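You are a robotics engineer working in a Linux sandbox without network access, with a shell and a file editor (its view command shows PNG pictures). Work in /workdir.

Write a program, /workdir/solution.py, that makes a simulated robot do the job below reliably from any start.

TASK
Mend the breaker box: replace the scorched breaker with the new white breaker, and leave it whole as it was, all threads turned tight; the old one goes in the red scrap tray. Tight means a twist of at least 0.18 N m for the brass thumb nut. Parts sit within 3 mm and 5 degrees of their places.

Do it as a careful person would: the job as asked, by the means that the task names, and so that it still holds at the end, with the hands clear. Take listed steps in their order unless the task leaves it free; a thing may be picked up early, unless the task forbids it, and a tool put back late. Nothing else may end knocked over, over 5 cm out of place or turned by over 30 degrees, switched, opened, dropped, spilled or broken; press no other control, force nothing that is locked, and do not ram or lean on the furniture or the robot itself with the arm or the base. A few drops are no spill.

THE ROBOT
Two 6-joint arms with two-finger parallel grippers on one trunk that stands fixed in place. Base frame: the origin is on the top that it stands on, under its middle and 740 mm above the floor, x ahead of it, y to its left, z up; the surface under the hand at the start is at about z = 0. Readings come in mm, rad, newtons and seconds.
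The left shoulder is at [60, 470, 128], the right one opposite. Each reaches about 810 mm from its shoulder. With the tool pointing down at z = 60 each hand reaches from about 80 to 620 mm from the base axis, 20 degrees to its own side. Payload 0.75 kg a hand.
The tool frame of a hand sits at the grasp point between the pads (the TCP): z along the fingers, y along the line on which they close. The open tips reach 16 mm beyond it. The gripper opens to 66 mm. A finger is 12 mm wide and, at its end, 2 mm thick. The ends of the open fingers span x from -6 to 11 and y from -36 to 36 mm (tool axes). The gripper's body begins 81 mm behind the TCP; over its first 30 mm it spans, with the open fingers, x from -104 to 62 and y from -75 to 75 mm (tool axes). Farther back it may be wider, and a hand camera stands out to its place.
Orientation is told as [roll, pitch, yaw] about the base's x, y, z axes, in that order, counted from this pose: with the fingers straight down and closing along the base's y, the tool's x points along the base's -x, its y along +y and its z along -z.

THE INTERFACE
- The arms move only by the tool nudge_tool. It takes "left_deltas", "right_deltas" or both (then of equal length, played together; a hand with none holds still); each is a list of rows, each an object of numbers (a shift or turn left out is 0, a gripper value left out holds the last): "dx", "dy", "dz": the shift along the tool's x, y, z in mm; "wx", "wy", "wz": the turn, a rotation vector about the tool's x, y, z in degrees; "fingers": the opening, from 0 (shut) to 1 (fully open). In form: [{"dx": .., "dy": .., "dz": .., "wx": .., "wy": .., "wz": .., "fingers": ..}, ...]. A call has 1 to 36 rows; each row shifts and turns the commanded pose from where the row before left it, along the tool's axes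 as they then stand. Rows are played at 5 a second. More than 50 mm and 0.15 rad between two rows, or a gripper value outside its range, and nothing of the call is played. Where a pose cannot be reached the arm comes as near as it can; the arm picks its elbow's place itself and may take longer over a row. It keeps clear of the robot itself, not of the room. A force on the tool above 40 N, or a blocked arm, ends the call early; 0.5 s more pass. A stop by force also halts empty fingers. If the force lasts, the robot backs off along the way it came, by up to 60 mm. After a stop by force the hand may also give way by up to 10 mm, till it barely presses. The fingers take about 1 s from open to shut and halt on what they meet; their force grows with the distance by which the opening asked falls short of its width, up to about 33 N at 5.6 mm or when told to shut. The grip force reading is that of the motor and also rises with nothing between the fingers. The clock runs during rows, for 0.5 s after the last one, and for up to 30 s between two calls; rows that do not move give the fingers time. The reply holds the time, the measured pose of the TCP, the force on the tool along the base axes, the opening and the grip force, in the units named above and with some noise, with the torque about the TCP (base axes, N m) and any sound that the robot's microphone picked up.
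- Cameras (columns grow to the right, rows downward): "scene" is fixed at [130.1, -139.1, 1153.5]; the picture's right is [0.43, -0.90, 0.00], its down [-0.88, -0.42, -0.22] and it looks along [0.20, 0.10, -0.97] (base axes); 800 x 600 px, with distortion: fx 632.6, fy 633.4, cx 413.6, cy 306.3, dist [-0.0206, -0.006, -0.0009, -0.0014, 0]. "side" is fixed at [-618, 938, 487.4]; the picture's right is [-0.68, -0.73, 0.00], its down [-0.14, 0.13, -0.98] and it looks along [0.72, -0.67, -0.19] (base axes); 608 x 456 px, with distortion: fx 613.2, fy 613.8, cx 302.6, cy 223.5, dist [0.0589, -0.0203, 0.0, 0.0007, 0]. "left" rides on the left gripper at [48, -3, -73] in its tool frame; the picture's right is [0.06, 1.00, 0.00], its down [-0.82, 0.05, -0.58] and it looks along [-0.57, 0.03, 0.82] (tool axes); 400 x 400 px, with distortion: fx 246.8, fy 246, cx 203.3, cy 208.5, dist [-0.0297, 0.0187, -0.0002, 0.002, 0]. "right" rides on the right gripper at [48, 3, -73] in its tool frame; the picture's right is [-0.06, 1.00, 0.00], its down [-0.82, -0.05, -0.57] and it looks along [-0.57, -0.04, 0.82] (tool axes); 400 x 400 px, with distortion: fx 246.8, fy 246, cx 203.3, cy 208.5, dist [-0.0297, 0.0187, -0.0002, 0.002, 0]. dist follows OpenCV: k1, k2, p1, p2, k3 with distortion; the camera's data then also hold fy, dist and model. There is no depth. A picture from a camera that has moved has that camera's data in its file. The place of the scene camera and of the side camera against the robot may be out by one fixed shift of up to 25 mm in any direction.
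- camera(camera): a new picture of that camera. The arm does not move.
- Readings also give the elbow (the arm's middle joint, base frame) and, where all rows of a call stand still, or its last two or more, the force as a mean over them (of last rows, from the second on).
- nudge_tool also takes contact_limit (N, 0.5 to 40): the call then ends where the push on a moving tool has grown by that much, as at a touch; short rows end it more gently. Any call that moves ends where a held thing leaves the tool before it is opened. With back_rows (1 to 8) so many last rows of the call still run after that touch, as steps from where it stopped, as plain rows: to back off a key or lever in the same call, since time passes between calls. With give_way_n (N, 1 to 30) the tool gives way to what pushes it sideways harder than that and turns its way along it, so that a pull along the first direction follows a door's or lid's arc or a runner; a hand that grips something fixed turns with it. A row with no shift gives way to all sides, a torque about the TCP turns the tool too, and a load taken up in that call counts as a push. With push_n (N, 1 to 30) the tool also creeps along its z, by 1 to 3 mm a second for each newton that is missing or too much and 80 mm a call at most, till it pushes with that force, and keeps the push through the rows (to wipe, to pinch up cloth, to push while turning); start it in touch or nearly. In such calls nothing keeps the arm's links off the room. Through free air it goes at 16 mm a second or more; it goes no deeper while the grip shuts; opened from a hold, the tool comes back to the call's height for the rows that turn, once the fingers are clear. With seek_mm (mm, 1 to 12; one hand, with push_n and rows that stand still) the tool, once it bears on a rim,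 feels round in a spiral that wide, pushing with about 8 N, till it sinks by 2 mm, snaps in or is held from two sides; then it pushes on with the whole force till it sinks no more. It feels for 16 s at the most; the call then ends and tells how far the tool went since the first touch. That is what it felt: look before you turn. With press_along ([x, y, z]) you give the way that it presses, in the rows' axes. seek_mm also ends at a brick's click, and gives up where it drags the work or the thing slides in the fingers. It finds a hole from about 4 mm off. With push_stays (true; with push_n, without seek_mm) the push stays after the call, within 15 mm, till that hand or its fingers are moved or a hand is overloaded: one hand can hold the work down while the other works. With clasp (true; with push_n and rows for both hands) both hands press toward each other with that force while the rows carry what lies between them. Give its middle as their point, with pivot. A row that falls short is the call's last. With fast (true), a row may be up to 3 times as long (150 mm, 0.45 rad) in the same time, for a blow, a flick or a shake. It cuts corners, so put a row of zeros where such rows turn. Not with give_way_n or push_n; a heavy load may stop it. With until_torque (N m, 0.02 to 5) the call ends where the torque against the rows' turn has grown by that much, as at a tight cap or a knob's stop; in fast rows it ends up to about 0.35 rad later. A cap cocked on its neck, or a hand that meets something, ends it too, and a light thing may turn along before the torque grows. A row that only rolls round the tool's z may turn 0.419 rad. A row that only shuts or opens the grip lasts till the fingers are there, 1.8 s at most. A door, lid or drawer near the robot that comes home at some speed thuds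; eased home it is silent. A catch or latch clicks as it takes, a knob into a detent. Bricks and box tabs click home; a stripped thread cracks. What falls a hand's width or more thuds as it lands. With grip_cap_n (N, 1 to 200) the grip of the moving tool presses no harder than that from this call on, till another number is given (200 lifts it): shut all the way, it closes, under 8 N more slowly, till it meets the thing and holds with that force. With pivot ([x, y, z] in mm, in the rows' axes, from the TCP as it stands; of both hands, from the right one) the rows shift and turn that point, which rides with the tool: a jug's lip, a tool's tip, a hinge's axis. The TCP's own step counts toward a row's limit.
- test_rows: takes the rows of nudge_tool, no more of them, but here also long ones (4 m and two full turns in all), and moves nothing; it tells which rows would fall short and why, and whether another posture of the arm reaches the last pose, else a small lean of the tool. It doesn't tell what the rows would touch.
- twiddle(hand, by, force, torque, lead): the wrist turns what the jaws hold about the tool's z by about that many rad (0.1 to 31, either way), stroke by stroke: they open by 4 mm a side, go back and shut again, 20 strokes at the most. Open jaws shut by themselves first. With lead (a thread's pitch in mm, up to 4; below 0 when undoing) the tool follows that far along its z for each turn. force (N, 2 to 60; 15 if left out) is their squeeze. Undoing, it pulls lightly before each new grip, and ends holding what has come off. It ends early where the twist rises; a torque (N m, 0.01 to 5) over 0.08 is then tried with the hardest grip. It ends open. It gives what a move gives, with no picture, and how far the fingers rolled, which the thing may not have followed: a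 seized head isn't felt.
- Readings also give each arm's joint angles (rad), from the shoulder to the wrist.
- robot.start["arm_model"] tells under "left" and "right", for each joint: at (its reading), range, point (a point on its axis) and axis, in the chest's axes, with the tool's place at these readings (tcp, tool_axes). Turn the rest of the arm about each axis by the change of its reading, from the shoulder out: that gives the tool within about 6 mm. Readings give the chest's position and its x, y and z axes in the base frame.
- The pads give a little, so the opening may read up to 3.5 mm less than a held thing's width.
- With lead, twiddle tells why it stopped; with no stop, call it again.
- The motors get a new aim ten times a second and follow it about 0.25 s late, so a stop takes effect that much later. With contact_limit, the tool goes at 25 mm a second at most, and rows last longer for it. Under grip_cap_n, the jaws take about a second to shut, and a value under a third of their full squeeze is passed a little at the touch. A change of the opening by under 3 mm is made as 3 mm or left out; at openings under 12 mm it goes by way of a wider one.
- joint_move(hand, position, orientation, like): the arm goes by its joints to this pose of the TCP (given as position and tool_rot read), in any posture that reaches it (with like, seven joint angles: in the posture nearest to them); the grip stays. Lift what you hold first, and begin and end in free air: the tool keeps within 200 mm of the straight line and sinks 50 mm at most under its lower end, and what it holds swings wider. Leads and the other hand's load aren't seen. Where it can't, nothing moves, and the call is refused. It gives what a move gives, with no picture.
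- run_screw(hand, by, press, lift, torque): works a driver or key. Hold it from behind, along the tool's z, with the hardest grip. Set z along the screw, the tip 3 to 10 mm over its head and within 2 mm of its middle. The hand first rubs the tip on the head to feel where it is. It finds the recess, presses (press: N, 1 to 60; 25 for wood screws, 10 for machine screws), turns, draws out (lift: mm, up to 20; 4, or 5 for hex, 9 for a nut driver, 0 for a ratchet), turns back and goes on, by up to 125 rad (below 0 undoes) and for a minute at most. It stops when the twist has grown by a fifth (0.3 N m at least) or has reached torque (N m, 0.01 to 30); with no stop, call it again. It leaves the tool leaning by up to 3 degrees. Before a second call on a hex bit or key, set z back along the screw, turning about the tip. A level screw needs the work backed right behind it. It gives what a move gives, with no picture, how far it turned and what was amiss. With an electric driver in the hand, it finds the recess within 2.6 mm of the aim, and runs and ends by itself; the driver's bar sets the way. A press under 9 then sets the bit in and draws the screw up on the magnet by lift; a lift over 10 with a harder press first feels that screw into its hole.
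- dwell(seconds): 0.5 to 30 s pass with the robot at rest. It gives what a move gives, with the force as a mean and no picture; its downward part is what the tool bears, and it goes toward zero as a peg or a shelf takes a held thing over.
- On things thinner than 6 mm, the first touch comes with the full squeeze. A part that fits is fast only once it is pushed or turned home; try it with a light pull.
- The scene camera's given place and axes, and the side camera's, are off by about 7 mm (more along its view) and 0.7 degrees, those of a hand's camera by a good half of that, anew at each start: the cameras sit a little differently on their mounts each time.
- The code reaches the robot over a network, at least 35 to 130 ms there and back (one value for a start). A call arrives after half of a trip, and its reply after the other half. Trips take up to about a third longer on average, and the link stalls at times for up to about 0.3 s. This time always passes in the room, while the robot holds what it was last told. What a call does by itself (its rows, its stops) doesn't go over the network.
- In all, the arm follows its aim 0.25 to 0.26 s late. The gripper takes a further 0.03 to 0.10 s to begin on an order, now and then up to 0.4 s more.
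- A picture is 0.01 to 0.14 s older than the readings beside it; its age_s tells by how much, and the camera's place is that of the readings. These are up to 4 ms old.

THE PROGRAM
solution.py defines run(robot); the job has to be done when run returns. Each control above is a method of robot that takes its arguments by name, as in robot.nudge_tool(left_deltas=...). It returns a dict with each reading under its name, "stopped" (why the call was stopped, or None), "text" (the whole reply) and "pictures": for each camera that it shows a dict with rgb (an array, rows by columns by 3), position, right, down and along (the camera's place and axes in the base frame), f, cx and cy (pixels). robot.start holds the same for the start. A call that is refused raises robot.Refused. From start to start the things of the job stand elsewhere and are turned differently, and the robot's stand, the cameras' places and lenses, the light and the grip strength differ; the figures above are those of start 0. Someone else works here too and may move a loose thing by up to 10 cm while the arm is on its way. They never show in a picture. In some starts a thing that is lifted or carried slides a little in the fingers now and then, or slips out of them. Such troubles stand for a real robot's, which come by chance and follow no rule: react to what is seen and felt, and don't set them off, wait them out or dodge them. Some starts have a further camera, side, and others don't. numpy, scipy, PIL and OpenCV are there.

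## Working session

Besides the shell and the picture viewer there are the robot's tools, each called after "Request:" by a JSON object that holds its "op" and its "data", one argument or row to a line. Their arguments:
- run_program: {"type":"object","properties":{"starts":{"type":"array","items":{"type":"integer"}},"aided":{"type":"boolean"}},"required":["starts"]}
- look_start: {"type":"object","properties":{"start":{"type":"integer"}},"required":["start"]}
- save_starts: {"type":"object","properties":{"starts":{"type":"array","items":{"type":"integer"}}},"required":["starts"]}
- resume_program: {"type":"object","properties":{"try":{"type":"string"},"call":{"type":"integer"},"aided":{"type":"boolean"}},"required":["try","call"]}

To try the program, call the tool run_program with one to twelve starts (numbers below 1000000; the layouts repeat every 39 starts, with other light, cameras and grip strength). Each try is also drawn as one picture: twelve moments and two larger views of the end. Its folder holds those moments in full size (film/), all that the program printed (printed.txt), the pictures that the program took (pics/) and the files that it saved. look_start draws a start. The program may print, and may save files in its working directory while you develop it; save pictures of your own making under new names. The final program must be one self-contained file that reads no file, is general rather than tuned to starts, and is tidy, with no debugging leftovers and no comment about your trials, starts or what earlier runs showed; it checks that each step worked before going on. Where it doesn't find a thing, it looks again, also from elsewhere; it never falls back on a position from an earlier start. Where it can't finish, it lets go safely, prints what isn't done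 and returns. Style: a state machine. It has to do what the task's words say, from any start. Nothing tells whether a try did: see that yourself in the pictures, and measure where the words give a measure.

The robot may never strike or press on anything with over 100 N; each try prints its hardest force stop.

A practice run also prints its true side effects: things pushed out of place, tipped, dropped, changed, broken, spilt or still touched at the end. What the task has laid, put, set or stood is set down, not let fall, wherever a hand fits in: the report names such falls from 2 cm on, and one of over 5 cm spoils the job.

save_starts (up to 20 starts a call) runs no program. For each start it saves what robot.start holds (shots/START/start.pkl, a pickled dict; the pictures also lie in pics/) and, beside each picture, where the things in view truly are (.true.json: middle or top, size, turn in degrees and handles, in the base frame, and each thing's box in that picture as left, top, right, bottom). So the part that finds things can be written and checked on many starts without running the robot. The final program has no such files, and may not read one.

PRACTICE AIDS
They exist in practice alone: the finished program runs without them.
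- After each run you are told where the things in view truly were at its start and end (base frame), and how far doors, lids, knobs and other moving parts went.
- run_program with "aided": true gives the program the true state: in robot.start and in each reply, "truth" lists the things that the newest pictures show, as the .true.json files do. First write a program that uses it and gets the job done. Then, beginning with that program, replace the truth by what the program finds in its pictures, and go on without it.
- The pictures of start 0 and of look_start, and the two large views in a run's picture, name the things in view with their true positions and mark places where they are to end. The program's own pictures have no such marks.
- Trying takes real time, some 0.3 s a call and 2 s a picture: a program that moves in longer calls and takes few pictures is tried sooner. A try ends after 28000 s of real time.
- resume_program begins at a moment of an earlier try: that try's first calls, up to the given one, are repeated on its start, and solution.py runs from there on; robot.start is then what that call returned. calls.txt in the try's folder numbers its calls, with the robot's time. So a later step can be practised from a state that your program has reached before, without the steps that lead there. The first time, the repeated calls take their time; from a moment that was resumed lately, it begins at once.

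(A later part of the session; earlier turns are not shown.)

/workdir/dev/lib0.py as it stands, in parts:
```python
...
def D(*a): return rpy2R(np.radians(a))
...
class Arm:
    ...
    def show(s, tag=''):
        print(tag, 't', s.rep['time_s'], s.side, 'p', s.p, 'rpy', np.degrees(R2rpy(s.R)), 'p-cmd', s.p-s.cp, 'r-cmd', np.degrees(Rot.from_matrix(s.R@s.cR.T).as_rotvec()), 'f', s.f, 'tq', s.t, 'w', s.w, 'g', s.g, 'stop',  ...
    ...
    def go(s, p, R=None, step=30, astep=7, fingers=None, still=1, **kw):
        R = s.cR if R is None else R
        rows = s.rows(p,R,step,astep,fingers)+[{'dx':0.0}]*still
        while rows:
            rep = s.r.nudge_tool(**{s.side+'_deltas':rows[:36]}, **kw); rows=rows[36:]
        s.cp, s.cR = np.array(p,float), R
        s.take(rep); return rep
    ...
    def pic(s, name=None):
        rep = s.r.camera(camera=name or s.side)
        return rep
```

View /workdir/tmp/a.png

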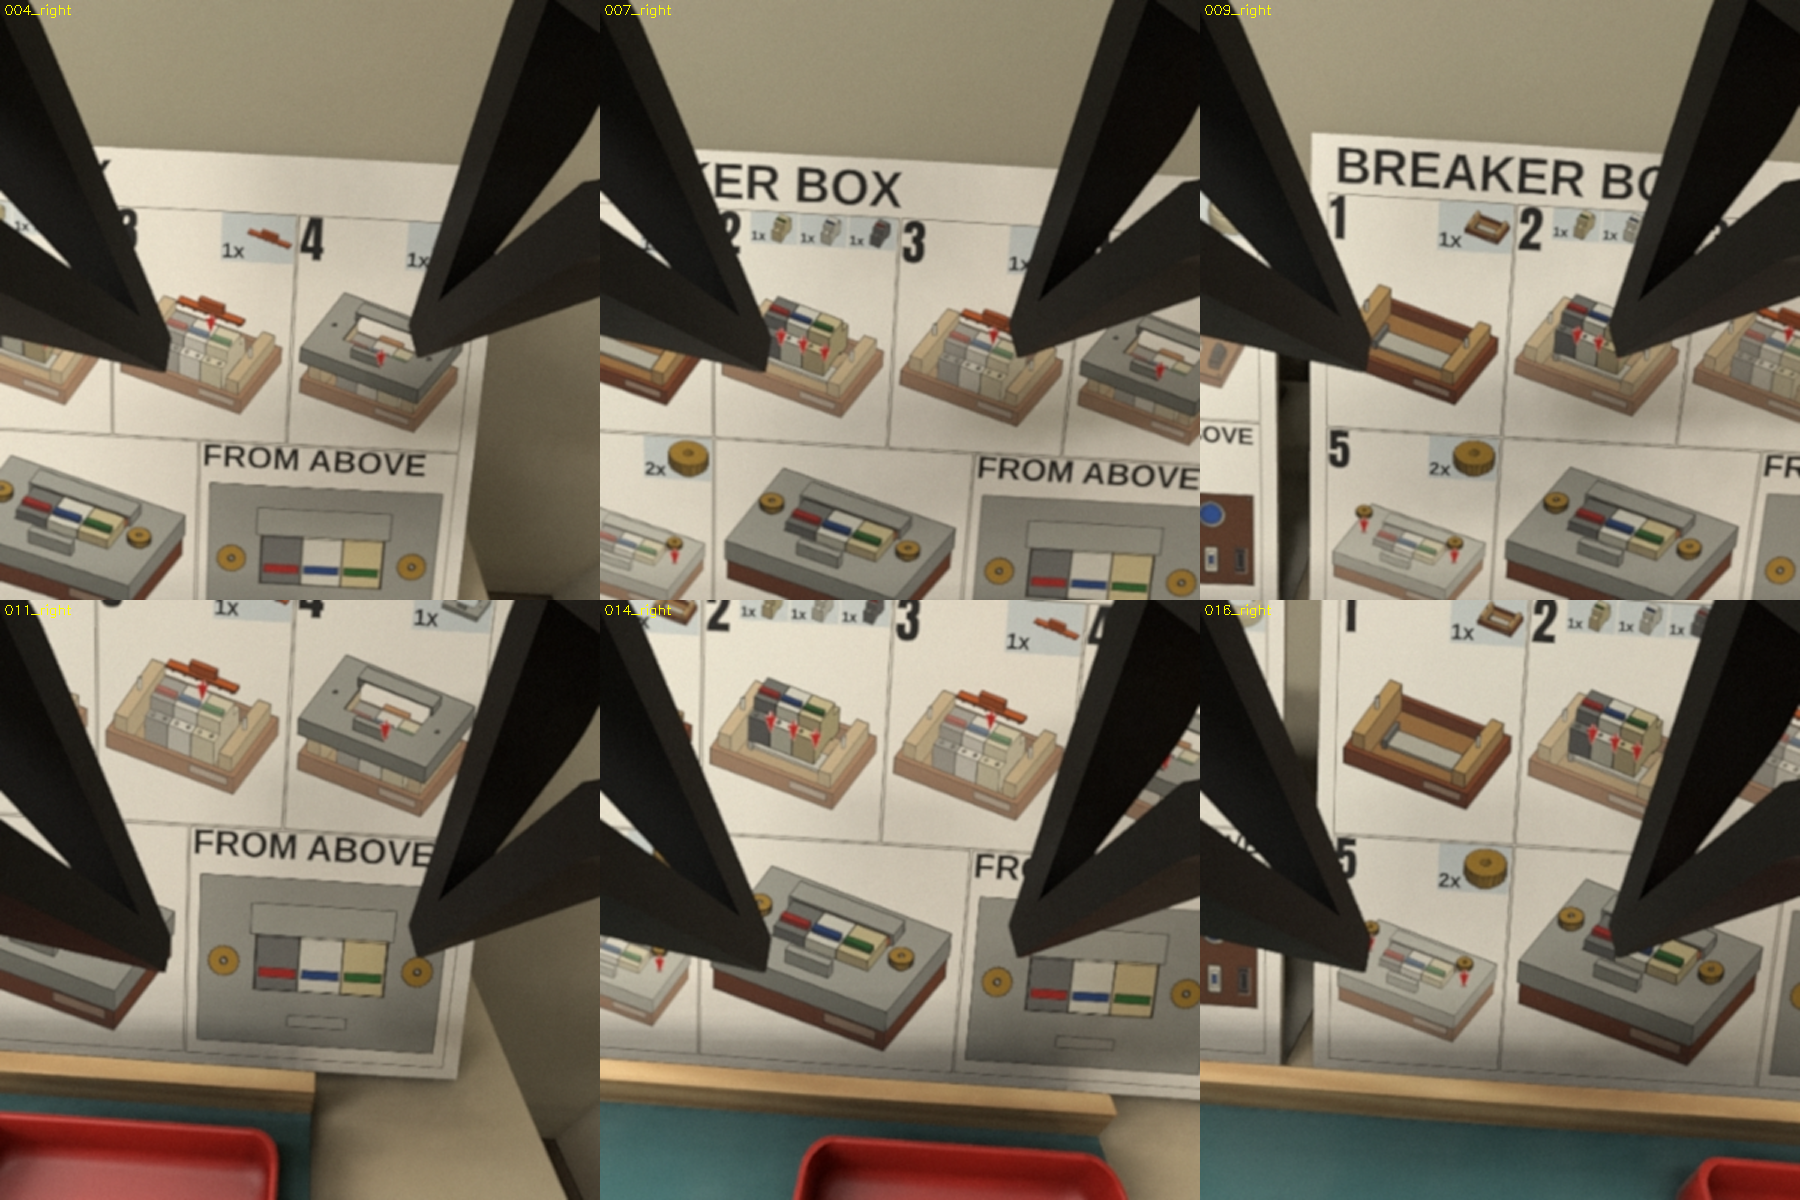

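View /workdir/tmp/b.png

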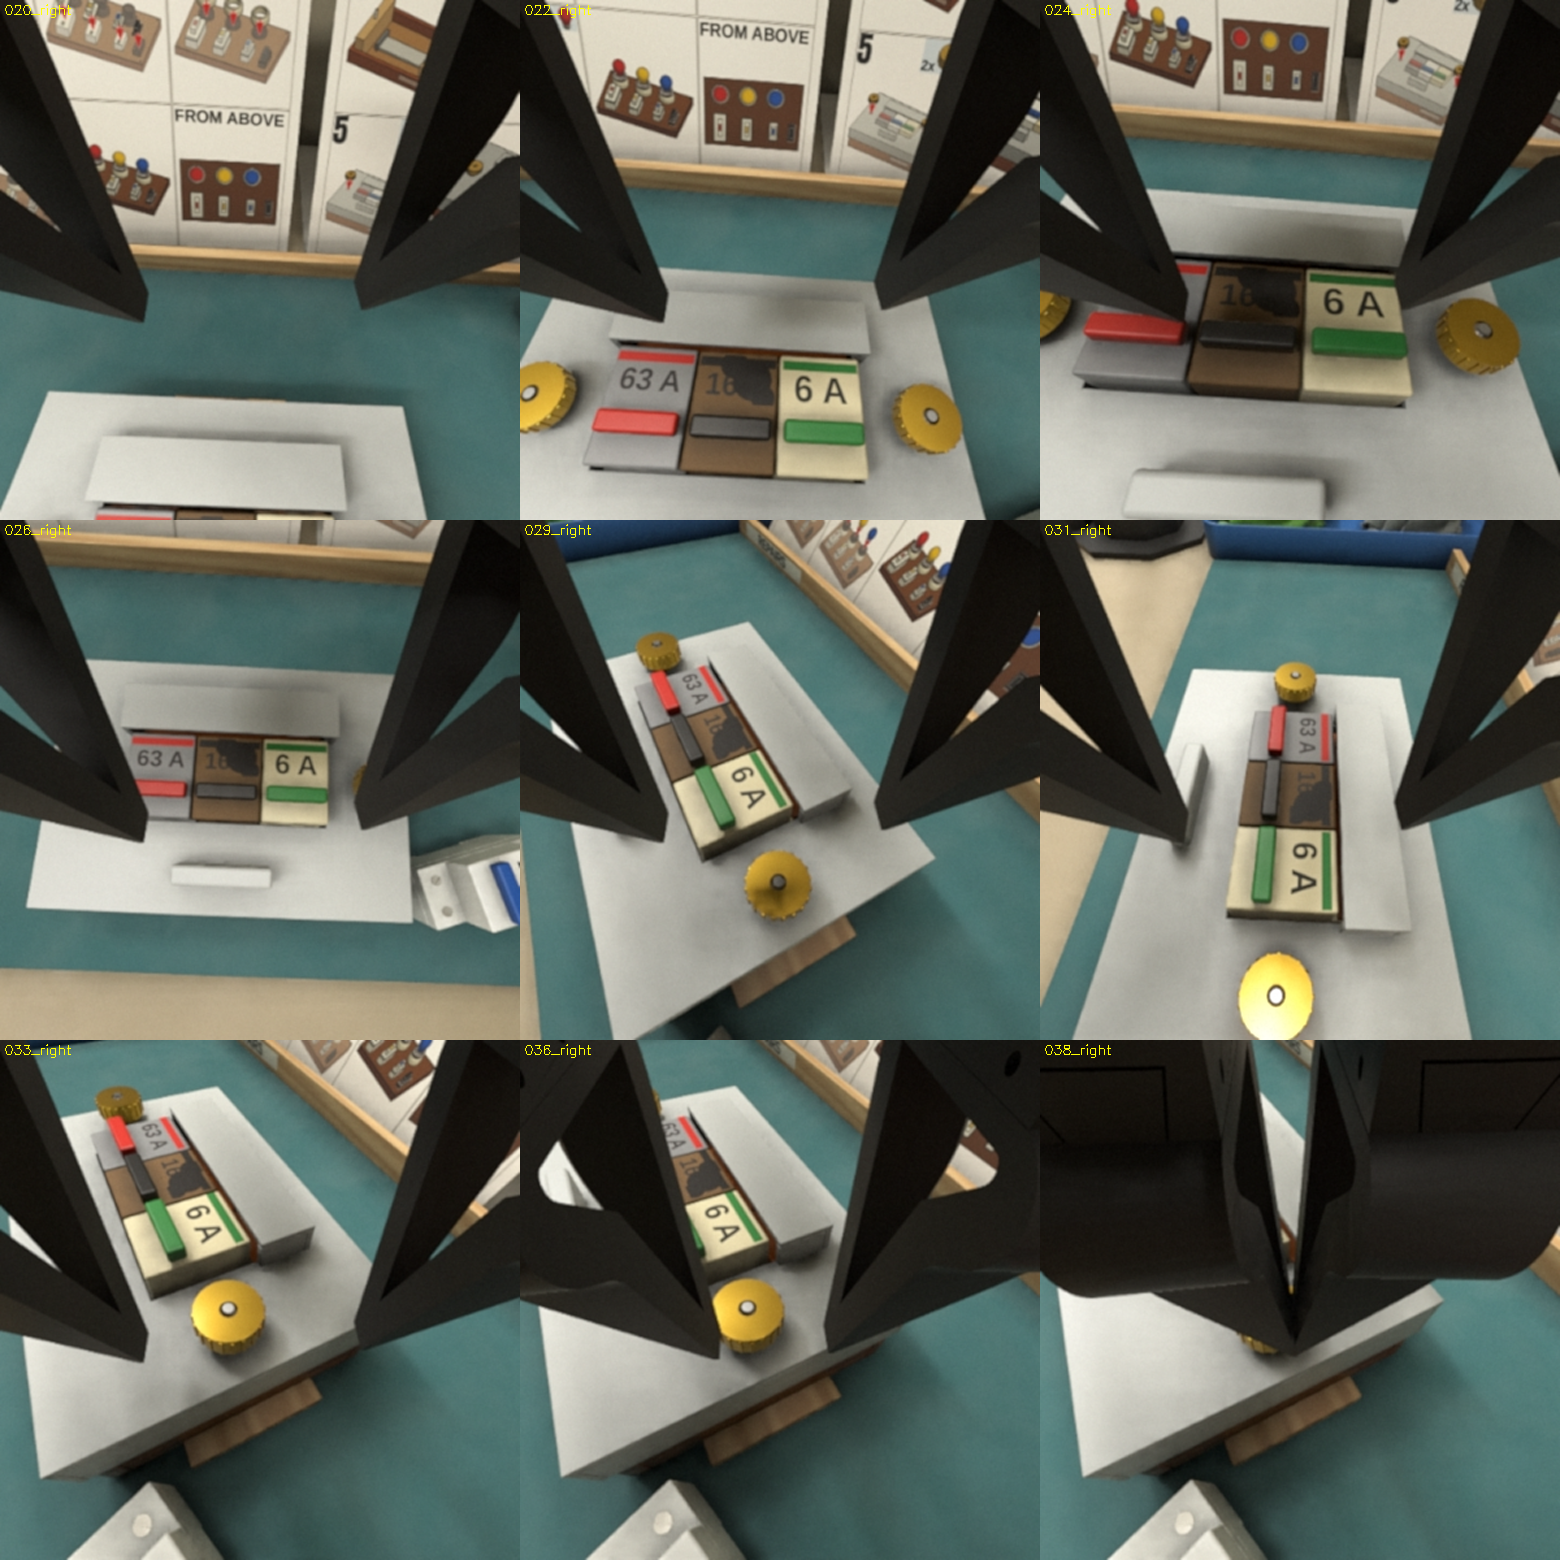

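```bash
cd /workdir; P=runs/003_start0/pics; python3 -c "
import cv2,numpy as np
def g(f):
    im=cv2.imread(f); im=(255*(im/255.)**0.5).astype(np.uint8); return cv2.resize(im,None,fx=2.2,fy=2.2,interpolation=cv2.INTER_CUBIC)
cv2.imwrite('tmp/a.png',np.hstack([g('$P/033_right.png'),g('$P/036_right.png')]))
"; cat $P/033_right.json
```

```text
{"position": [290.9, -175.2, 184.4], "right": [-0.8379, 0.5458, -0.0104], "down": [0.4476, 0.6979, 0.5591], "along": [0.3124, 0.4637, -0.8291], "f": 246.8, "cx": 203.3, "cy": 208.5, "fy": 246.0, "dist": [-0.0297, 0.0187, -0.0002, 0.002, 0], "model": "radial", "age_s": 0.037}
```

View /workdir/tmp/a.png

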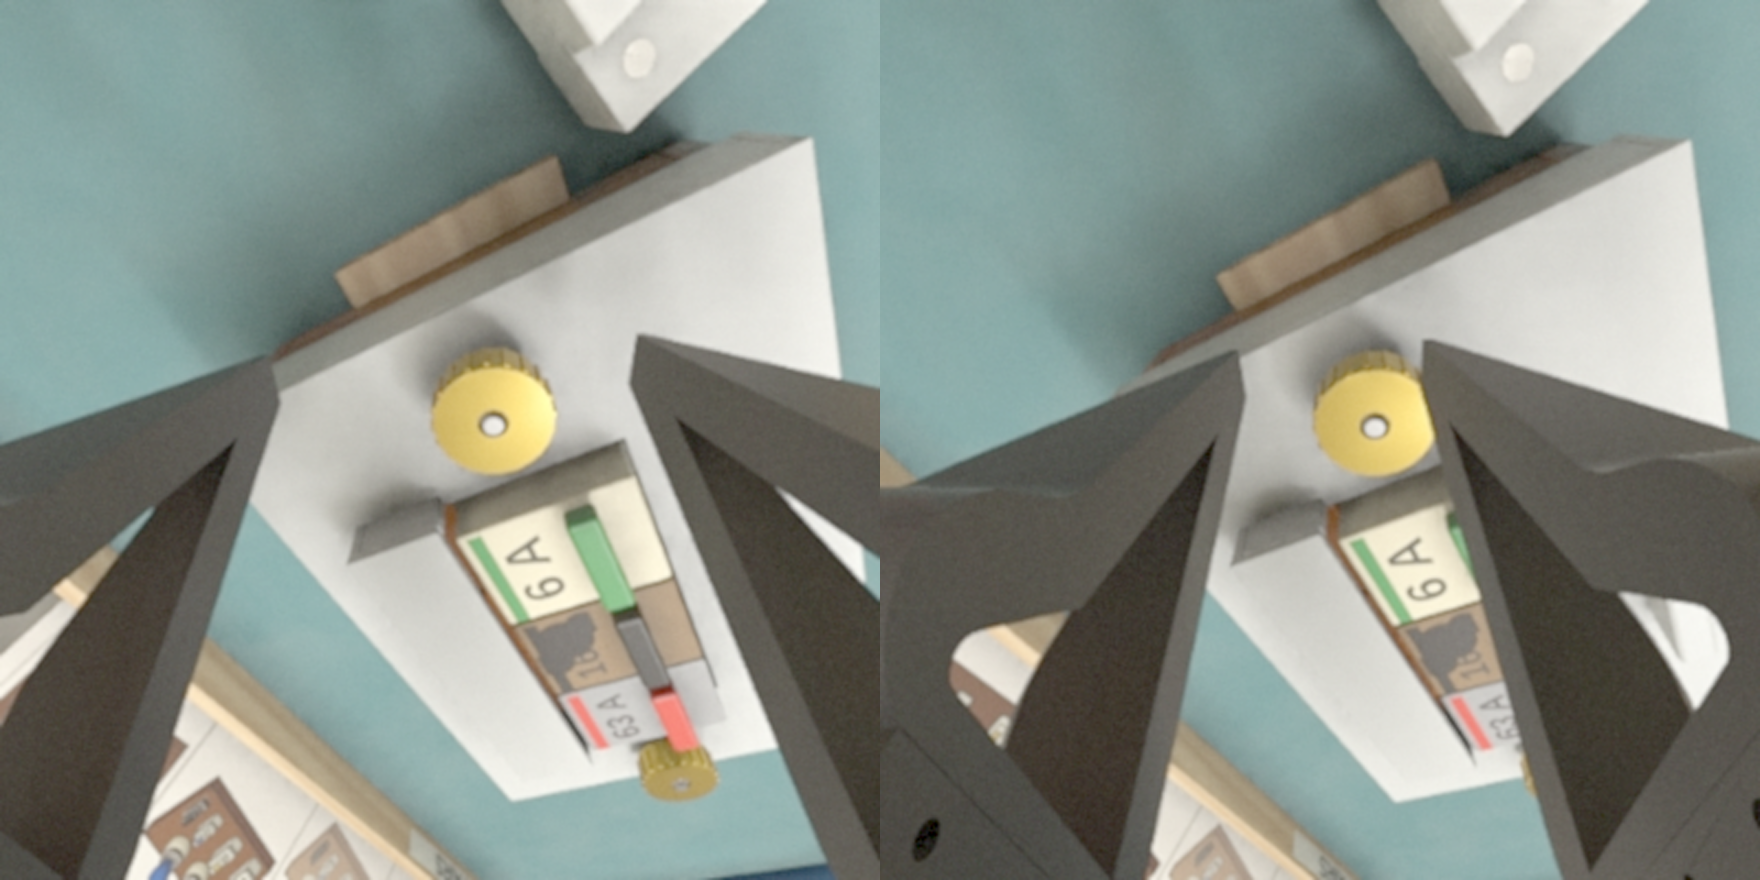

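View /workdir/runs/003_start0/film.png

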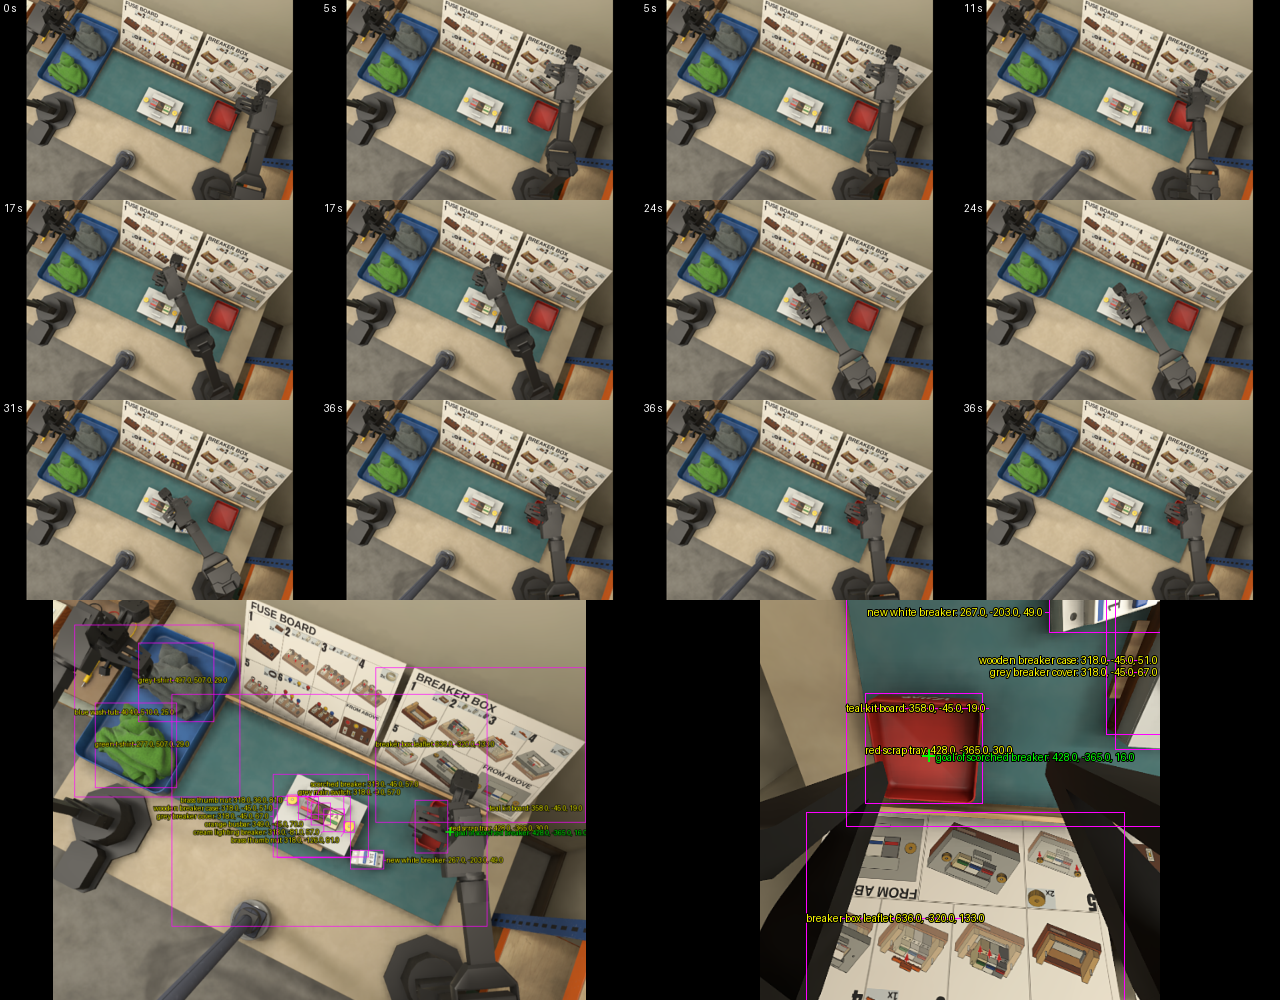

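```bash
cd /workdir; cat > dev/rec.py <<'EOF'
class Rec:
    """dev only: records every call"""
    def __init__(s, robot):
        s._r=robot; s.start=robot.start; s.Refused=robot.Refused; s.log=[dict(name='start',kw={},rep=robot.start)]; s.tag=''
    def __getattr__(s, n):
        f=getattr(s._r,n)
        def g(**kw):
            rep=f(**kw); s.log.append(dict(name=n,kw=kw,rep=rep,tag=s.tag)); return rep
        return g
    def save(s):
        pickle.dump(s.log,open('log.pkl','wb'))
EOF
cat > dev/e2.py <<'EOF'
def run(robot):
    robot=Rec(robot)
    try: main(robot)
    finally: robot.save()
def main(robot):
    A = Arm(robot,'right'); L=Arm(robot,'left')
    L.go([L.p[0],L.p[1],260]); L.go([300,220,200],D(0,0,-45)); L.go([340,180,120],D(0,20,-45))
    robot.tag='fing'
    for w in (66,50,36,24,12,6):
        L.go(L.cp,fingers=w/66,still=5); L.pic()
    L.go(L.cp,fingers=1,still=3)
    robot.tag='box'
    for p,R in (([330,80,170],D(0,15,-70)),([318,36,130],D(0,0,-60)),([318,36,130],D(0,0,-90))):
        L.go(p,R); L.show('box'); L.pic()
    L.go([260,330,260],D(0,0,-30))
    A.go([A.p[0],A.p[1],260]); A.go([330,-330,200],D(0,20,30)); A.go([300,-350,130],D(0,20,0))
    robot.tag='fing'
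    for w in (66,50,36,24,12,6):
        A.go(A.cp,fingers=w/66,still=5); A.pic()
    A.go([300,-300,200],fingers=1,still=3)
    robot.tag='box'
    for p,R in (([330,-200,200],D(0,15,70)),([330,-100,200],D(0,25,60)),([318,-45,170],D(0,25,0)),([250,-45,140],D(0,0,0)),([250,-100,140],D(0,0,35)),([318,-170,140],D(0,0,90)),([380,-140,140],D(0,0,130)),([400,-80,140],D(0,0,170)),([318,-45,140],D(0,0,90))):
        A.go(p,R); A.show('box'); A.pic()
    robot.tag='step'
    c=A.cp.copy(); Rc=A.cR
    for ax in range(3):
        for k in list(range(1,7))+list(range(5,-7,-1))+list(range(-5,1)):
            d=np.zeros(3); d[ax]=k*2
            A.go(c+d,still=0); A.show('step %d %d'%(ax,k*2))
            if k in(6,-6,0): A.pic()
    for ax in range(3):
        for k in list(range(1,5))+list(range(3,-5,-1))+list(range(-3,1)):
            d=np.zeros(3); d[ax]=k*0.75
            A.go(c,Rot.from_rotvec(np.radians(d)).as_matrix()@Rc,still=0); A.show('rot %d %.2f'%(ax,k*.75))
            if k in(4,-4,0): A.pic()
    A.go([300,-300,260],D(0,0,0),fingers=1)
EOF
cat dev/lib0.py dev/rec.py dev/e2.py > solution.py
```

```text
(no output)
```

Request:
{"op": "run_program", "data": {
  "starts": [1,2,5]
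}}

```text
start 1: the program ran to its end; ended at 161 s after 202 calls; force stops 0; side effects: none; picture: runs/004_start1/film.png
truly, at the start (base frame, mm): grey breaker cover middle [318.0, -45.0, 67.0], turned -90.0 degrees; grey main switch middle [318.0, -9.0, 57.0], turned -90.0 degrees; new white breaker middle [458.0, -241.0, 49.0], turned -109.0 degrees; cream lighting breaker middle [318.0, -81.0, 57.0], turned -90.0 degrees; orange busbar middle [349.0, -45.0, 70.0], turned -90.0 degrees; brass thumb nut middle [318.0, 36.0, 81.0], turned -90.0 degrees; brass thumb nut middle [318.0, -126.0, 81.0], turned -90.0 degrees; scorched breaker middle [318.0, -45.0, 57.0], turned -90.0 degrees; red scrap tray inside top [428.0, -365.0, 16.0], turned -90.0 degrees; wooden breaker case middle [318.0, -45.0, 51.0], turned -90.0 degrees; red scrap tray middle [428.0, -365.0, 30.0], turned -90.0 degrees; teal kit board middle [358.0, -45.0, 19.0], turned -90.0 degrees; breaker box leaflet middle [636.0, -320.0, 133.0], turned -90.0 degrees; fuse board leaflet middle [636.0, 120.0, 133.0], turned -90.0 degrees
truly, at the end (base frame, mm): grey breaker cover middle [318.0, -45.0, 67.0], turned -90.0 degrees; grey main switch middle [318.0, -9.0, 57.0], turned -90.0 degrees; new white breaker middle [458.0, -241.0, 49.0], turned -109.0 degrees; cream lighting breaker middle [318.0, -81.0, 57.0], turned -90.0 degrees; orange busbar middle [349.0, -45.0, 70.0], turned -90.0 degrees; brass thumb nut middle [318.0, 36.0, 81.0], turned -90.0 degrees; brass thumb nut middle [318.0, -126.0, 81.0], turned -90.0 degrees; scorched breaker middle [318.0, -45.0, 57.0], turned -90.0 degrees; red scrap tray inside top [428.0, -365.0, 16.0], turned -90.0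 degrees; red scrap tray middle [428.0, -365.0, 30.0], turned -90.0 degrees; green t-shirt middle [277.0, 507.0, 29.0], its own corners (two of the hem, then the upper outer ends) [[191.0, 506.0, 6.0], [275.0, 474.0, 18.0], [254.0, 606.0, 5.0], [261.0, 433.0, 5.0]], the middle of its top edge [343.0, 594.0, 7.0], 19% lying open; blue wash tub middle [404.0, 510.0, 25.0], turned -90.0 degrees; wooden breaker case middle [318.0, -45.0, 51.0], turned -90.0 degrees; breaker box leaflet middle [636.0, -320.0, 133.0], turned -90.0 degrees; teal kit board middle [358.0, -45.0, 19.0], turned -90.0 degrees; grey t-shirt middle [497.0, 507.0, 29.0], its own corners (two of the hem, then the upper outer ends) [[411.0, 506.0, 6.0], [495.0, 474.0, 18.0], [474.0, 606.0, 5.0], [481.0, 433.0, 5.0]], the middle of its top edge [563.0, 594.0, 7.0], 19% lying open
md [ 0.03 -0.69  0.23] f [-1.8 -2.5 -0.5] tq [ 0.12 -0.14 -0.02] w 65.8 g 0.1 stop None
rot 2 3.00 t 148.8 right p [319.2 -54.6 136.8] rpy [-0.69  0.   93.33] p-cmd [ 1.2 -9.6 -3.2] r-cmd [ 0.04 -0.69  0.33] f [-1.4 -1.2 -0.4] tq [ 0.1  -0.08  0.02] w 65.8 g 0.0 stop None
rot 2 2.25 t 149.6 right p [319.2 -54.6 136.8] rpy [-0.69  0.   92.88] p-cmd [ 1.2 -9.6 -3.2] r-cmd [ 0.03 -0.69  0.63] f [-2.1 -2.8 -0.7] tq [ 0.18 -0.14  0.  ] w 65.8 g 0.1 stop None
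rot 2 1.50 t 150.3 right p [319.2 -54.6 136.8] rpy [-0.69  0.   92.48] p-cmd [ 1.2 -9.6 -3.2] r-cmd [ 0.02 -0.69  0.98] f [-1.6 -2.8 -1. ] tq [ 0.15 -0.09  0.05] w 65.8 g 0.0 stop None
rot 2 0.75 t 151.1 right p [319.2 -54.5 136.8] rpy [-0.69  0.   91.67] p-cmd [ 1.2 -9.5 -3.2] r-cmd [ 0.01 -0.69  0.92] f [-3.6 -6.  -2. ] tq [ 0.21 -0.12  0.02] w 65.8 g 0.0 stop None
rot 2 0.00 t 151.8 right p [319.2 -54.5 136.8] rpy [-0.69 -0.11 90.93] p-cmd [ 1.2 -9.5 -3.2] r-cmd [ 0.12 -0.69  0.93] f [-4.5 -6.  -3.1] tq [ 0.19 -0.14  0.  ] w 65.8 g 0.0 stop None
rot 2 -0.75 t 152.6 right p [319.2 -54.5 136.9] rpy [-0.69 -0.11 90.01] p-cmd [ 1.2 -9.5 -3.1] r-cmd [ 0.11 -0.69  0.76] f [-1.2 -2.4 -1.1] tq [ 0.17 -0.1   0.  ] w 65.8 g 0.1 stop None
rot 2 -1.50 t 153.4 right p [319.2 -54.5 136.9] rpy [-0.74 -0.11 89.5 ] p-cmd [ 1.2 -9.5 -3.1] r-cmd [ 0.1  -0.75  1.  ] f [-1.5 -2.7 -1.1] tq [ 0.1  -0.1   0.02] w 65.8 g 0.1 stop None
rot 2 -2.25 t 154.1 right p [319.2 -54.4 136.9] rpy [-0.69 -0.06 88.69] p-cmd [ 1.2 -9.4 -3.1] r-cmd [ 0.04 -0.69  0.94] f [-1.3 -2.8 -1.4] tq [ 0.12 -0.11  0.03] w 65.8 g 0.1 stop None
rot 2 -3.00 t 154.9 right p [319.2 -54.4 136.9] rpy [-0.69 -0.11 88.01] p-cmd [ 1.2 -9.4 -3.1] r-cmd [ 0.08 -0.69  1.01] f [-1.6 -3.5 -0.9] tq [ 0.15 -0.12  0.03] w 65.8 g 0.2 stop None
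rot 2 -2.25 t 155.7 right p [319.2 -54.4 136.9] rpy [-0.69 -0.11 88.01] p-cmd [ 1.2 -9.4 -3.1] r-cmd [ 0.09 -0.69  0.26] f [-1.6 -3.1  0.3] tq [ 0.1  -0.07 -0.01] w 65.8 g 0.0 stop None
rot 2 -1.50 t 156.4 right p [319.2 -54.4 136.9] rpy [-0.69 -0.11 88.81] p-cmd [ 1.2 -9.4 -3.1] r-cmd [ 0.1  -0.69  0.31] f [-3.2 -5.6 -1.8] tq [ 0.18 -0.16  0.01] w 65.8 g 0.0 stop None
rot 2 -0.75 t 157.2 right p [319.2 -54.3 137. ] rpy [-0.69 -0.11 89.67] p-cmd [ 1.2 -9.3 -3. ] r-cmd [ 0.11 -0.69  0.42] f [-3.1 -5.  -2.4] tq [ 0.19 -0.15  0.02] w 65.8 g 0.0 stop None
rot 2 0.00 t 157.9 right p [319.2 -54.3 137. ] rpy [-0.69 -0.11 90.58] p-cmd [ 1.2 -9.3 -3. ] r-cmd [ 0.12 -0.69  0.58] f [-2.4 -2.9 -0.5] tq [-0.03 -0.03  0.03] w 65.8 g 0.0 stop None

start 2: the program ran to its end; ended at 162 s after 202 calls; force stops 0; side effects: none; picture: runs/004_start2/film.png
truly, at the start (base frame, mm): grey breaker cover middle [318.0, -45.0, 67.0], turned -90.0 degrees; grey main switch middle [318.0, -9.0, 57.0], turned -90.0 degrees; new white breaker middle [360.0, -208.0, 49.0], turned -170.0 degrees; cream lighting breaker middle [318.0, -81.0, 57.0], turned -90.0 degrees; orange busbar middle [349.0, -45.0, 70.0], turned -90.0 degrees; brass thumb nut middle [318.0, 36.0, 81.0], turned -90.0 degrees; brass thumb nut middle [318.0, -126.0, 81.0], turned -90.0 degrees; scorched breaker middle [318.0, -45.0, 57.0], turned -90.0 degrees; red scrap tray inside top [428.0, -365.0, 16.0], turned -90.0 degrees; wooden breaker case middle [318.0, -45.0, 51.0], turned -90.0 degrees; teal kit board middle [358.0, -45.0, 19.0], turned -90.0 degrees; red scrap tray middle [428.0, -365.0, 30.0], turned -90.0 degrees; fuse board leaflet middle [636.0, 120.0, 133.0], turned -90.0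 degrees; breaker box leaflet middle [636.0, -320.0, 133.0], turned -90.0 degrees
truly, at the end (base frame, mm): grey breaker cover middle [318.0, -45.0, 67.0], turned -90.0 degrees; grey main switch middle [318.0, -9.0, 57.0], turned -90.0 degrees; new white breaker middle [360.0, -208.0, 49.0], turned -170.0 degrees; cream lighting breaker middle [318.0, -81.0, 57.0], turned -90.0 degrees; orange busbar middle [349.0, -45.0, 70.0], turned -90.0 degrees; brass thumb nut middle [318.0, 36.0, 81.0], turned -90.0 degrees; brass thumb nut middle [318.0, -126.0, 81.0], turned -90.0 degrees; scorched breaker middle [318.0, -45.0, 57.0], turned -90.0 degrees; red scrap tray inside top [428.0, -365.0, 16.0], turned -90.0 degrees; red scrap tray middle [428.0, -365.0, 30.0], turned -90.0 degrees; green t-shirt middle [277.0, 507.0, 29.0], its own corners (two of the hem, then the upper outer ends) [[191.0, 506.0, 6.0], [275.0, 474.0, 18.0], [254.0, 606.0, 5.0], [261.0, 433.0, 5.0]], the middle of its top edge [343.0, 594.0, 7.0], 19% lying open; blue wash tub middle [404.0, 510.0, 25.0], turned -90.0 degrees; wooden breaker case middle [318.0, -45.0, 51.0], turned -90.0 degrees; breaker box leaflet middle [636.0, -320.0, 133.0], turned -90.0 degrees; teal kit board middle [358.0, -45.0, 19.0], turned -90.0 degrees
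.08] f [-4.  -5.6 -1.6] tq [-0.1  -0.02  0.01] w 66.1 g 0.1 stop None
rot 2 3.00 t 149.3 right p [316.3 -55.1 136.7] rpy [-0.4  -0.4  93.79] p-cmd [ -1.7 -10.1  -3.3] r-cmd [ 0.42 -0.38  0.79] f [-4.1 -6.  -1.8] tq [-0.1  -0.05  0.04] w 66.1 g 0.1 stop None
rot 2 2.25 t 150.1 right p [316.9 -55.3 136.8] rpy [-0.52 -0.29 93.39] p-cmd [ -1.1 -10.3  -3.2] r-cmd [ 0.31 -0.5   1.14] f [-2.9 -3.3  0.4] tq [0.04 0.09 0.03] w 66.1 g 0.1 stop None
rot 2 1.50 t 150.9 right p [316.7 -55.1 136.9] rpy [-0.52 -0.4  92.82] p-cmd [ -1.3 -10.1  -3.1] r-cmd [ 0.42 -0.5   1.32] f [-0.6 -0.2 -0.4] tq [-0.21  0.03  0.  ] w 66.1 g 0.1 stop None
rot 2 0.75 t 151.6 right p [316.6 -55.  136.9] rpy [-0.4  -0.4  92.07] p-cmd [ -1.4 -10.   -3.1] r-cmd [ 0.41 -0.39  1.32] f [-0.9 -1.7  0.3] tq [-0.2   0.04  0.04] w 66.1 g 0.1 stop None
rot 2 0.00 t 152.4 right p [317.  -55.2 137. ] rpy [-0.57 -0.29 91.33] p-cmd [ -1.  -10.2  -3. ] r-cmd [ 0.29 -0.57  1.33] f [-1.7 -2.8 -1.9] tq [0.02 0.05 0.  ] w 66.1 g 0.0 stop None
rot 2 -0.75 t 153.2 right p [316.9 -55.  137.1] rpy [-0.52 -0.4  90.53] p-cmd [ -1.1 -10.   -2.9] r-cmd [ 0.4  -0.52  1.28] f [-1.1 -1.7  0. ] tq [-0.19  0.04 -0.01] w 66.1 g 0.1 stop None
rot 2 -1.50 t 154.0 right p [316.7 -54.8 137.1] rpy [-0.52 -0.4  89.78] p-cmd [-1.3 -9.8 -2.9] r-cmd [ 0.39 -0.52  1.28] f [-1.  -0.4  0.3] tq [-0.22  0.03  0.02] w 66.1 g 0.0 stop None
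rot 2 -2.25 t 154.8 right p [316.6 -54.7 137.1] rpy [-0.4  -0.52 89.21] p-cmd [-1.4 -9.7 -2.9] r-cmd [ 0.5  -0.41  1.46] f [-0.2 -0.5  0. ] tq [-0.23  0.05  0.02] w 66.1 g 0.1 stop None
rot 2 -3.00 t 155.5 right p [317.1 -55.  137.1] rpy [-0.57 -0.4  88.41] p-cmd [ -0.9 -10.   -2.9] r-cmd [ 0.38 -0.59  1.41] f [-2.1 -2.5 -0.6] tq [-0.04  0.09  0.03] w 66.1 g 0.1 stop None
rot 2 -2.25 t 156.3 right p [316.9 -54.8 137.2] rpy [-0.52 -0.52 88.92] p-cmd [-1.1 -9.8 -2.8] r-cmd [ 0.5  -0.53  1.17] f [-1.   0.3  0.1] tq [-0.24  0.07 -0.04] w 66.1 g 0.1 stop None
rot 2 -1.50 t 157.1 right p [317.3 -55.  137.2] rpy [-0.57 -0.4  89.21] p-cmd [ -0.7 -10.   -2.8] r-cmd [ 0.39 -0.58  0.71] f [-0.2 -3.9 -0.1] tq [ 0.03  0.08 -0.04] w 66.1 g 0.1 stop None
rot 2 -0.75 t 157.8 right p [317.  -54.8 137.2] rpy [-0.52 -0.52 90.18] p-cmd [-1.  -9.8 -2.8] r-cmd [ 0.51 -0.52  0.93] f [0.2 0.4 0. ] tq [-0.21  0.07 -0.02] w 66.1 g 0.0 stop None
rot 2 0.00 t 158.6 right p [317.4 -55.  137.3] rpy [-0.57 -0.4  90.58] p-cmd [ -0.6 -10.   -2.7] r-cmd [ 0.4  -0.57  0.58] f [-1.6 -3.2 -0.5] tq [-0.14  0.03 -0.03] w 66.1 g 0.0 stop None

start 5: the program ran to its end; ended at 165 s after 202 calls; force stops 0; side effects: none; picture: runs/004_start5/film.png
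truly, at the start (base frame, mm): grey breaker cover middle [318.0, -45.0, 67.0], turned -90.0 degrees; grey main switch middle [318.0, -9.0, 57.0], turned -90.0 degrees; new white breaker middle [460.0, -156.0, 49.0], turned -52.0 degrees; cream lighting breaker middle [318.0, -81.0, 57.0], turned -90.0 degrees; orange busbar middle [349.0, -45.0, 70.0], turned -90.0 degrees; brass thumb nut middle [318.0, 36.0, 81.0], turned -90.0 degrees; brass thumb nut middle [318.0, -126.0, 81.0], turned -90.0 degrees; scorched breaker middle [318.0, -45.0, 57.0], turned -90.0 degrees; red scrap tray inside top [428.0, -365.0, 16.0], turned -90.0 degrees; wooden breaker case middle [318.0, -45.0, 51.0], turned -90.0 degrees; teal kit board middle [358.0, -45.0, 19.0], turned -90.0 degrees; red scrap tray middle [428.0, -365.0, 30.0], turned -90.0 degrees; breaker box leaflet middle [636.0, -320.0, 133.0], turned -90.0 degrees; fuse board leaflet middle [636.0, 120.0, 133.0], turned -90.0 degrees
truly, at the end (base frame, mm): grey breaker cover middle [318.0, -45.0, 67.0], turned -90.0 degrees; grey main switch middle [318.0, -9.0, 57.0], turned -90.0 degrees; new white breaker middle [460.0, -156.0, 49.0], turned -52.0 degrees; cream lighting breaker middle [318.0, -81.0, 57.0], turned -90.0 degrees; orange busbar middle [349.0, -45.0, 70.0], turned -90.0 degrees; brass thumb nut middle [318.0, 36.0, 81.0], turned -90.0 degrees; brass thumb nut middle [318.0, -126.0, 81.0], turned -90.0 degrees; scorched breaker middle [318.0, -45.0, 57.0], turned -90.0 degrees; red scrap tray inside top [428.0, -365.0, 16.0], turned -90.0 degrees; red scrap tray middle [428.0, -365.0, 30.0], turned -90.0 degrees; green t-shirt middle [276.0, 507.0, 29.0], its own corners (two of the hem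, then the upper outer ends) [[191.0, 506.0, 6.0], [274.0, 474.0, 18.0], [254.0, 607.0, 5.0], [261.0, 433.0, 5.0]], the middle of its top edge [343.0, 594.0, 7.0], 19% lying open; blue wash tub middle [404.0, 510.0, 25.0], turned -90.0 degrees; wooden breaker case middle [318.0, -45.0, 51.0], turned -90.0 degrees; breaker box leaflet middle [636.0, -320.0, 133.0], turned -90.0 degrees; teal kit board middle [358.0, -45.0, 19.0], turned -90.0 degrees; grey t-shirt middle [496.0, 507.0, 29.0], its own corners (two of the hem, then the upper outer ends) [[411.0, 506.0, 6.0], [494.0, 474.0, 18.0], [474.0, 607.0, 5.0], [481.0, 433.0, 5.0]], the middle of its top edge [563.0, 594.0, 7.0], 19% lying open
 -5.2 -0.1] tq [-0.06 -0.04  0.  ] w 65.5 g 0.1 stop None
rot 2 3.00 t 151.8 right p [317.9 -56.  137.2] rpy [-0.69  0.   93.79] p-cmd [ -0.1 -11.   -2.8] r-cmd [ 0.04 -0.69  0.79] f [0.  0.3 1.6] tq [-0.19  0.06  0.01] w 65.5 g 0.0 stop None
rot 2 2.25 t 152.7 right p [317.9 -56.  137.1] rpy [-0.69  0.   93.51] p-cmd [ -0.1 -11.   -2.9] r-cmd [ 0.03 -0.69  1.26] f [-0.8 -2.2  0.7] tq [-0.13 -0.03  0.06] w 65.5 g 0.0 stop None
rot 2 1.50 t 153.4 right p [318.  -56.  137.1] rpy [-0.69  0.   92.7 ] p-cmd [  0.  -11.   -2.9] r-cmd [ 0.03 -0.69  1.2 ] f [-2.5 -4.1 -1.3] tq [ 0.06 -0.11  0.08] w 65.5 g 0.0 stop None
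rot 2 0.75 t 154.2 right p [318.  -56.  137.1] rpy [-0.69  0.   91.96] p-cmd [  0.  -11.   -2.9] r-cmd [ 0.02 -0.69  1.21] f [-1.9 -3.6 -1.2] tq [ 0.06 -0.12  0.03] w 65.5 g 0.0 stop None
rot 2 0.00 t 155.0 right p [317.9 -56.1 137.1] rpy [-0.69  0.   91.21] p-cmd [ -0.1 -11.1  -2.9] r-cmd [ 0.01 -0.69  1.21] f [-3.4 -5.9 -2. ] tq [ 0.18 -0.18  0.07] w 65.5 g 0.0 stop None
rot 2 -0.75 t 155.8 right p [318.4 -56.4 136. ] rpy [-0.92  0.06 90.3 ] p-cmd [  0.4 -11.4  -4. ] r-cmd [-0.06 -0.92  1.05] f [3.8 6.1 3.2] tq [-0.23  0.19 -0.01] w 65.5 g 0.2 stop None
rot 2 -1.50 t 156.6 right p [318.2 -56.8 136. ] rpy [-0.8   0.17 89.5 ] p-cmd [  0.2 -11.8  -4. ] r-cmd [-0.19 -0.8   1.  ] f [-2.9 -3.8 -2.3] tq [ 0.22 -0.2   0.05] w 65.5 g 0.1 stop None
rot 2 -2.25 t 157.3 right p [317.5 -56.3 135.9] rpy [-0.63  0.   88.98] p-cmd [ -0.5 -11.3  -4.1] r-cmd [-0.02 -0.63  1.23] f [ 0.5 -0.2  1. ] tq [-0.19  0.15 -0.01] w 65.5 g 0.0 stop None
rot 2 -3.00 t 158.1 right p [318.  -56.8 135.9] rpy [-0.8   0.17 87.89] p-cmd [  0.  -11.8  -4.1] r-cmd [-0.21 -0.79  0.89] f [-4.6 -7.9 -2.1] tq [ 0.22 -0.25  0.05] w 65.5 g 0.0 stop None
rot 2 -2.25 t 159.0 right p [317.4 -56.3 135.9] rpy [-0.63  0.11 88.29] p-cmd [ -0.6 -11.3  -4.1] r-cmd [-0.14 -0.63  0.54] f [-2.3 -4.  -1.2] tq [-0.12  0.14 -0.03] w 65.5 g 0.1 stop None
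rot 2 -1.50 t 159.7 right p [318.2 -55.4 137.5] rpy [-0.8   0.   89.09] p-cmd [  0.2 -10.4  -2.5] r-cmd [-0.02 -0.8   0.59] f [-4.8 -9.1 -3.1] tq [ 0.14 -0.15  0.01] w 65.5 g 0.1 stop None
rot 2 -0.75 t 160.5 right p [318.2 -55.3 137.5] rpy [-0.8  0.  89.9] p-cmd [  0.2 -10.3  -2.5] r-cmd [-0.01 -0.8   0.65] f [-1.5 -3.1  0.1] tq [-0.12  0.    0.01] w 65.5 g 0.0 stop None
rot 2 0.00 t 161.3 right p [318.1 -55.2 137.5] rpy [-0.69  0.   90.81] p-cmd [  0.1 -10.2  -2.5] r-cmd [ 0.   -0.69  0.81] f [-0.1 -1.5  1.3] tq [-0.14  0.    0.01] w 65.5 g 0.0 stop None
```

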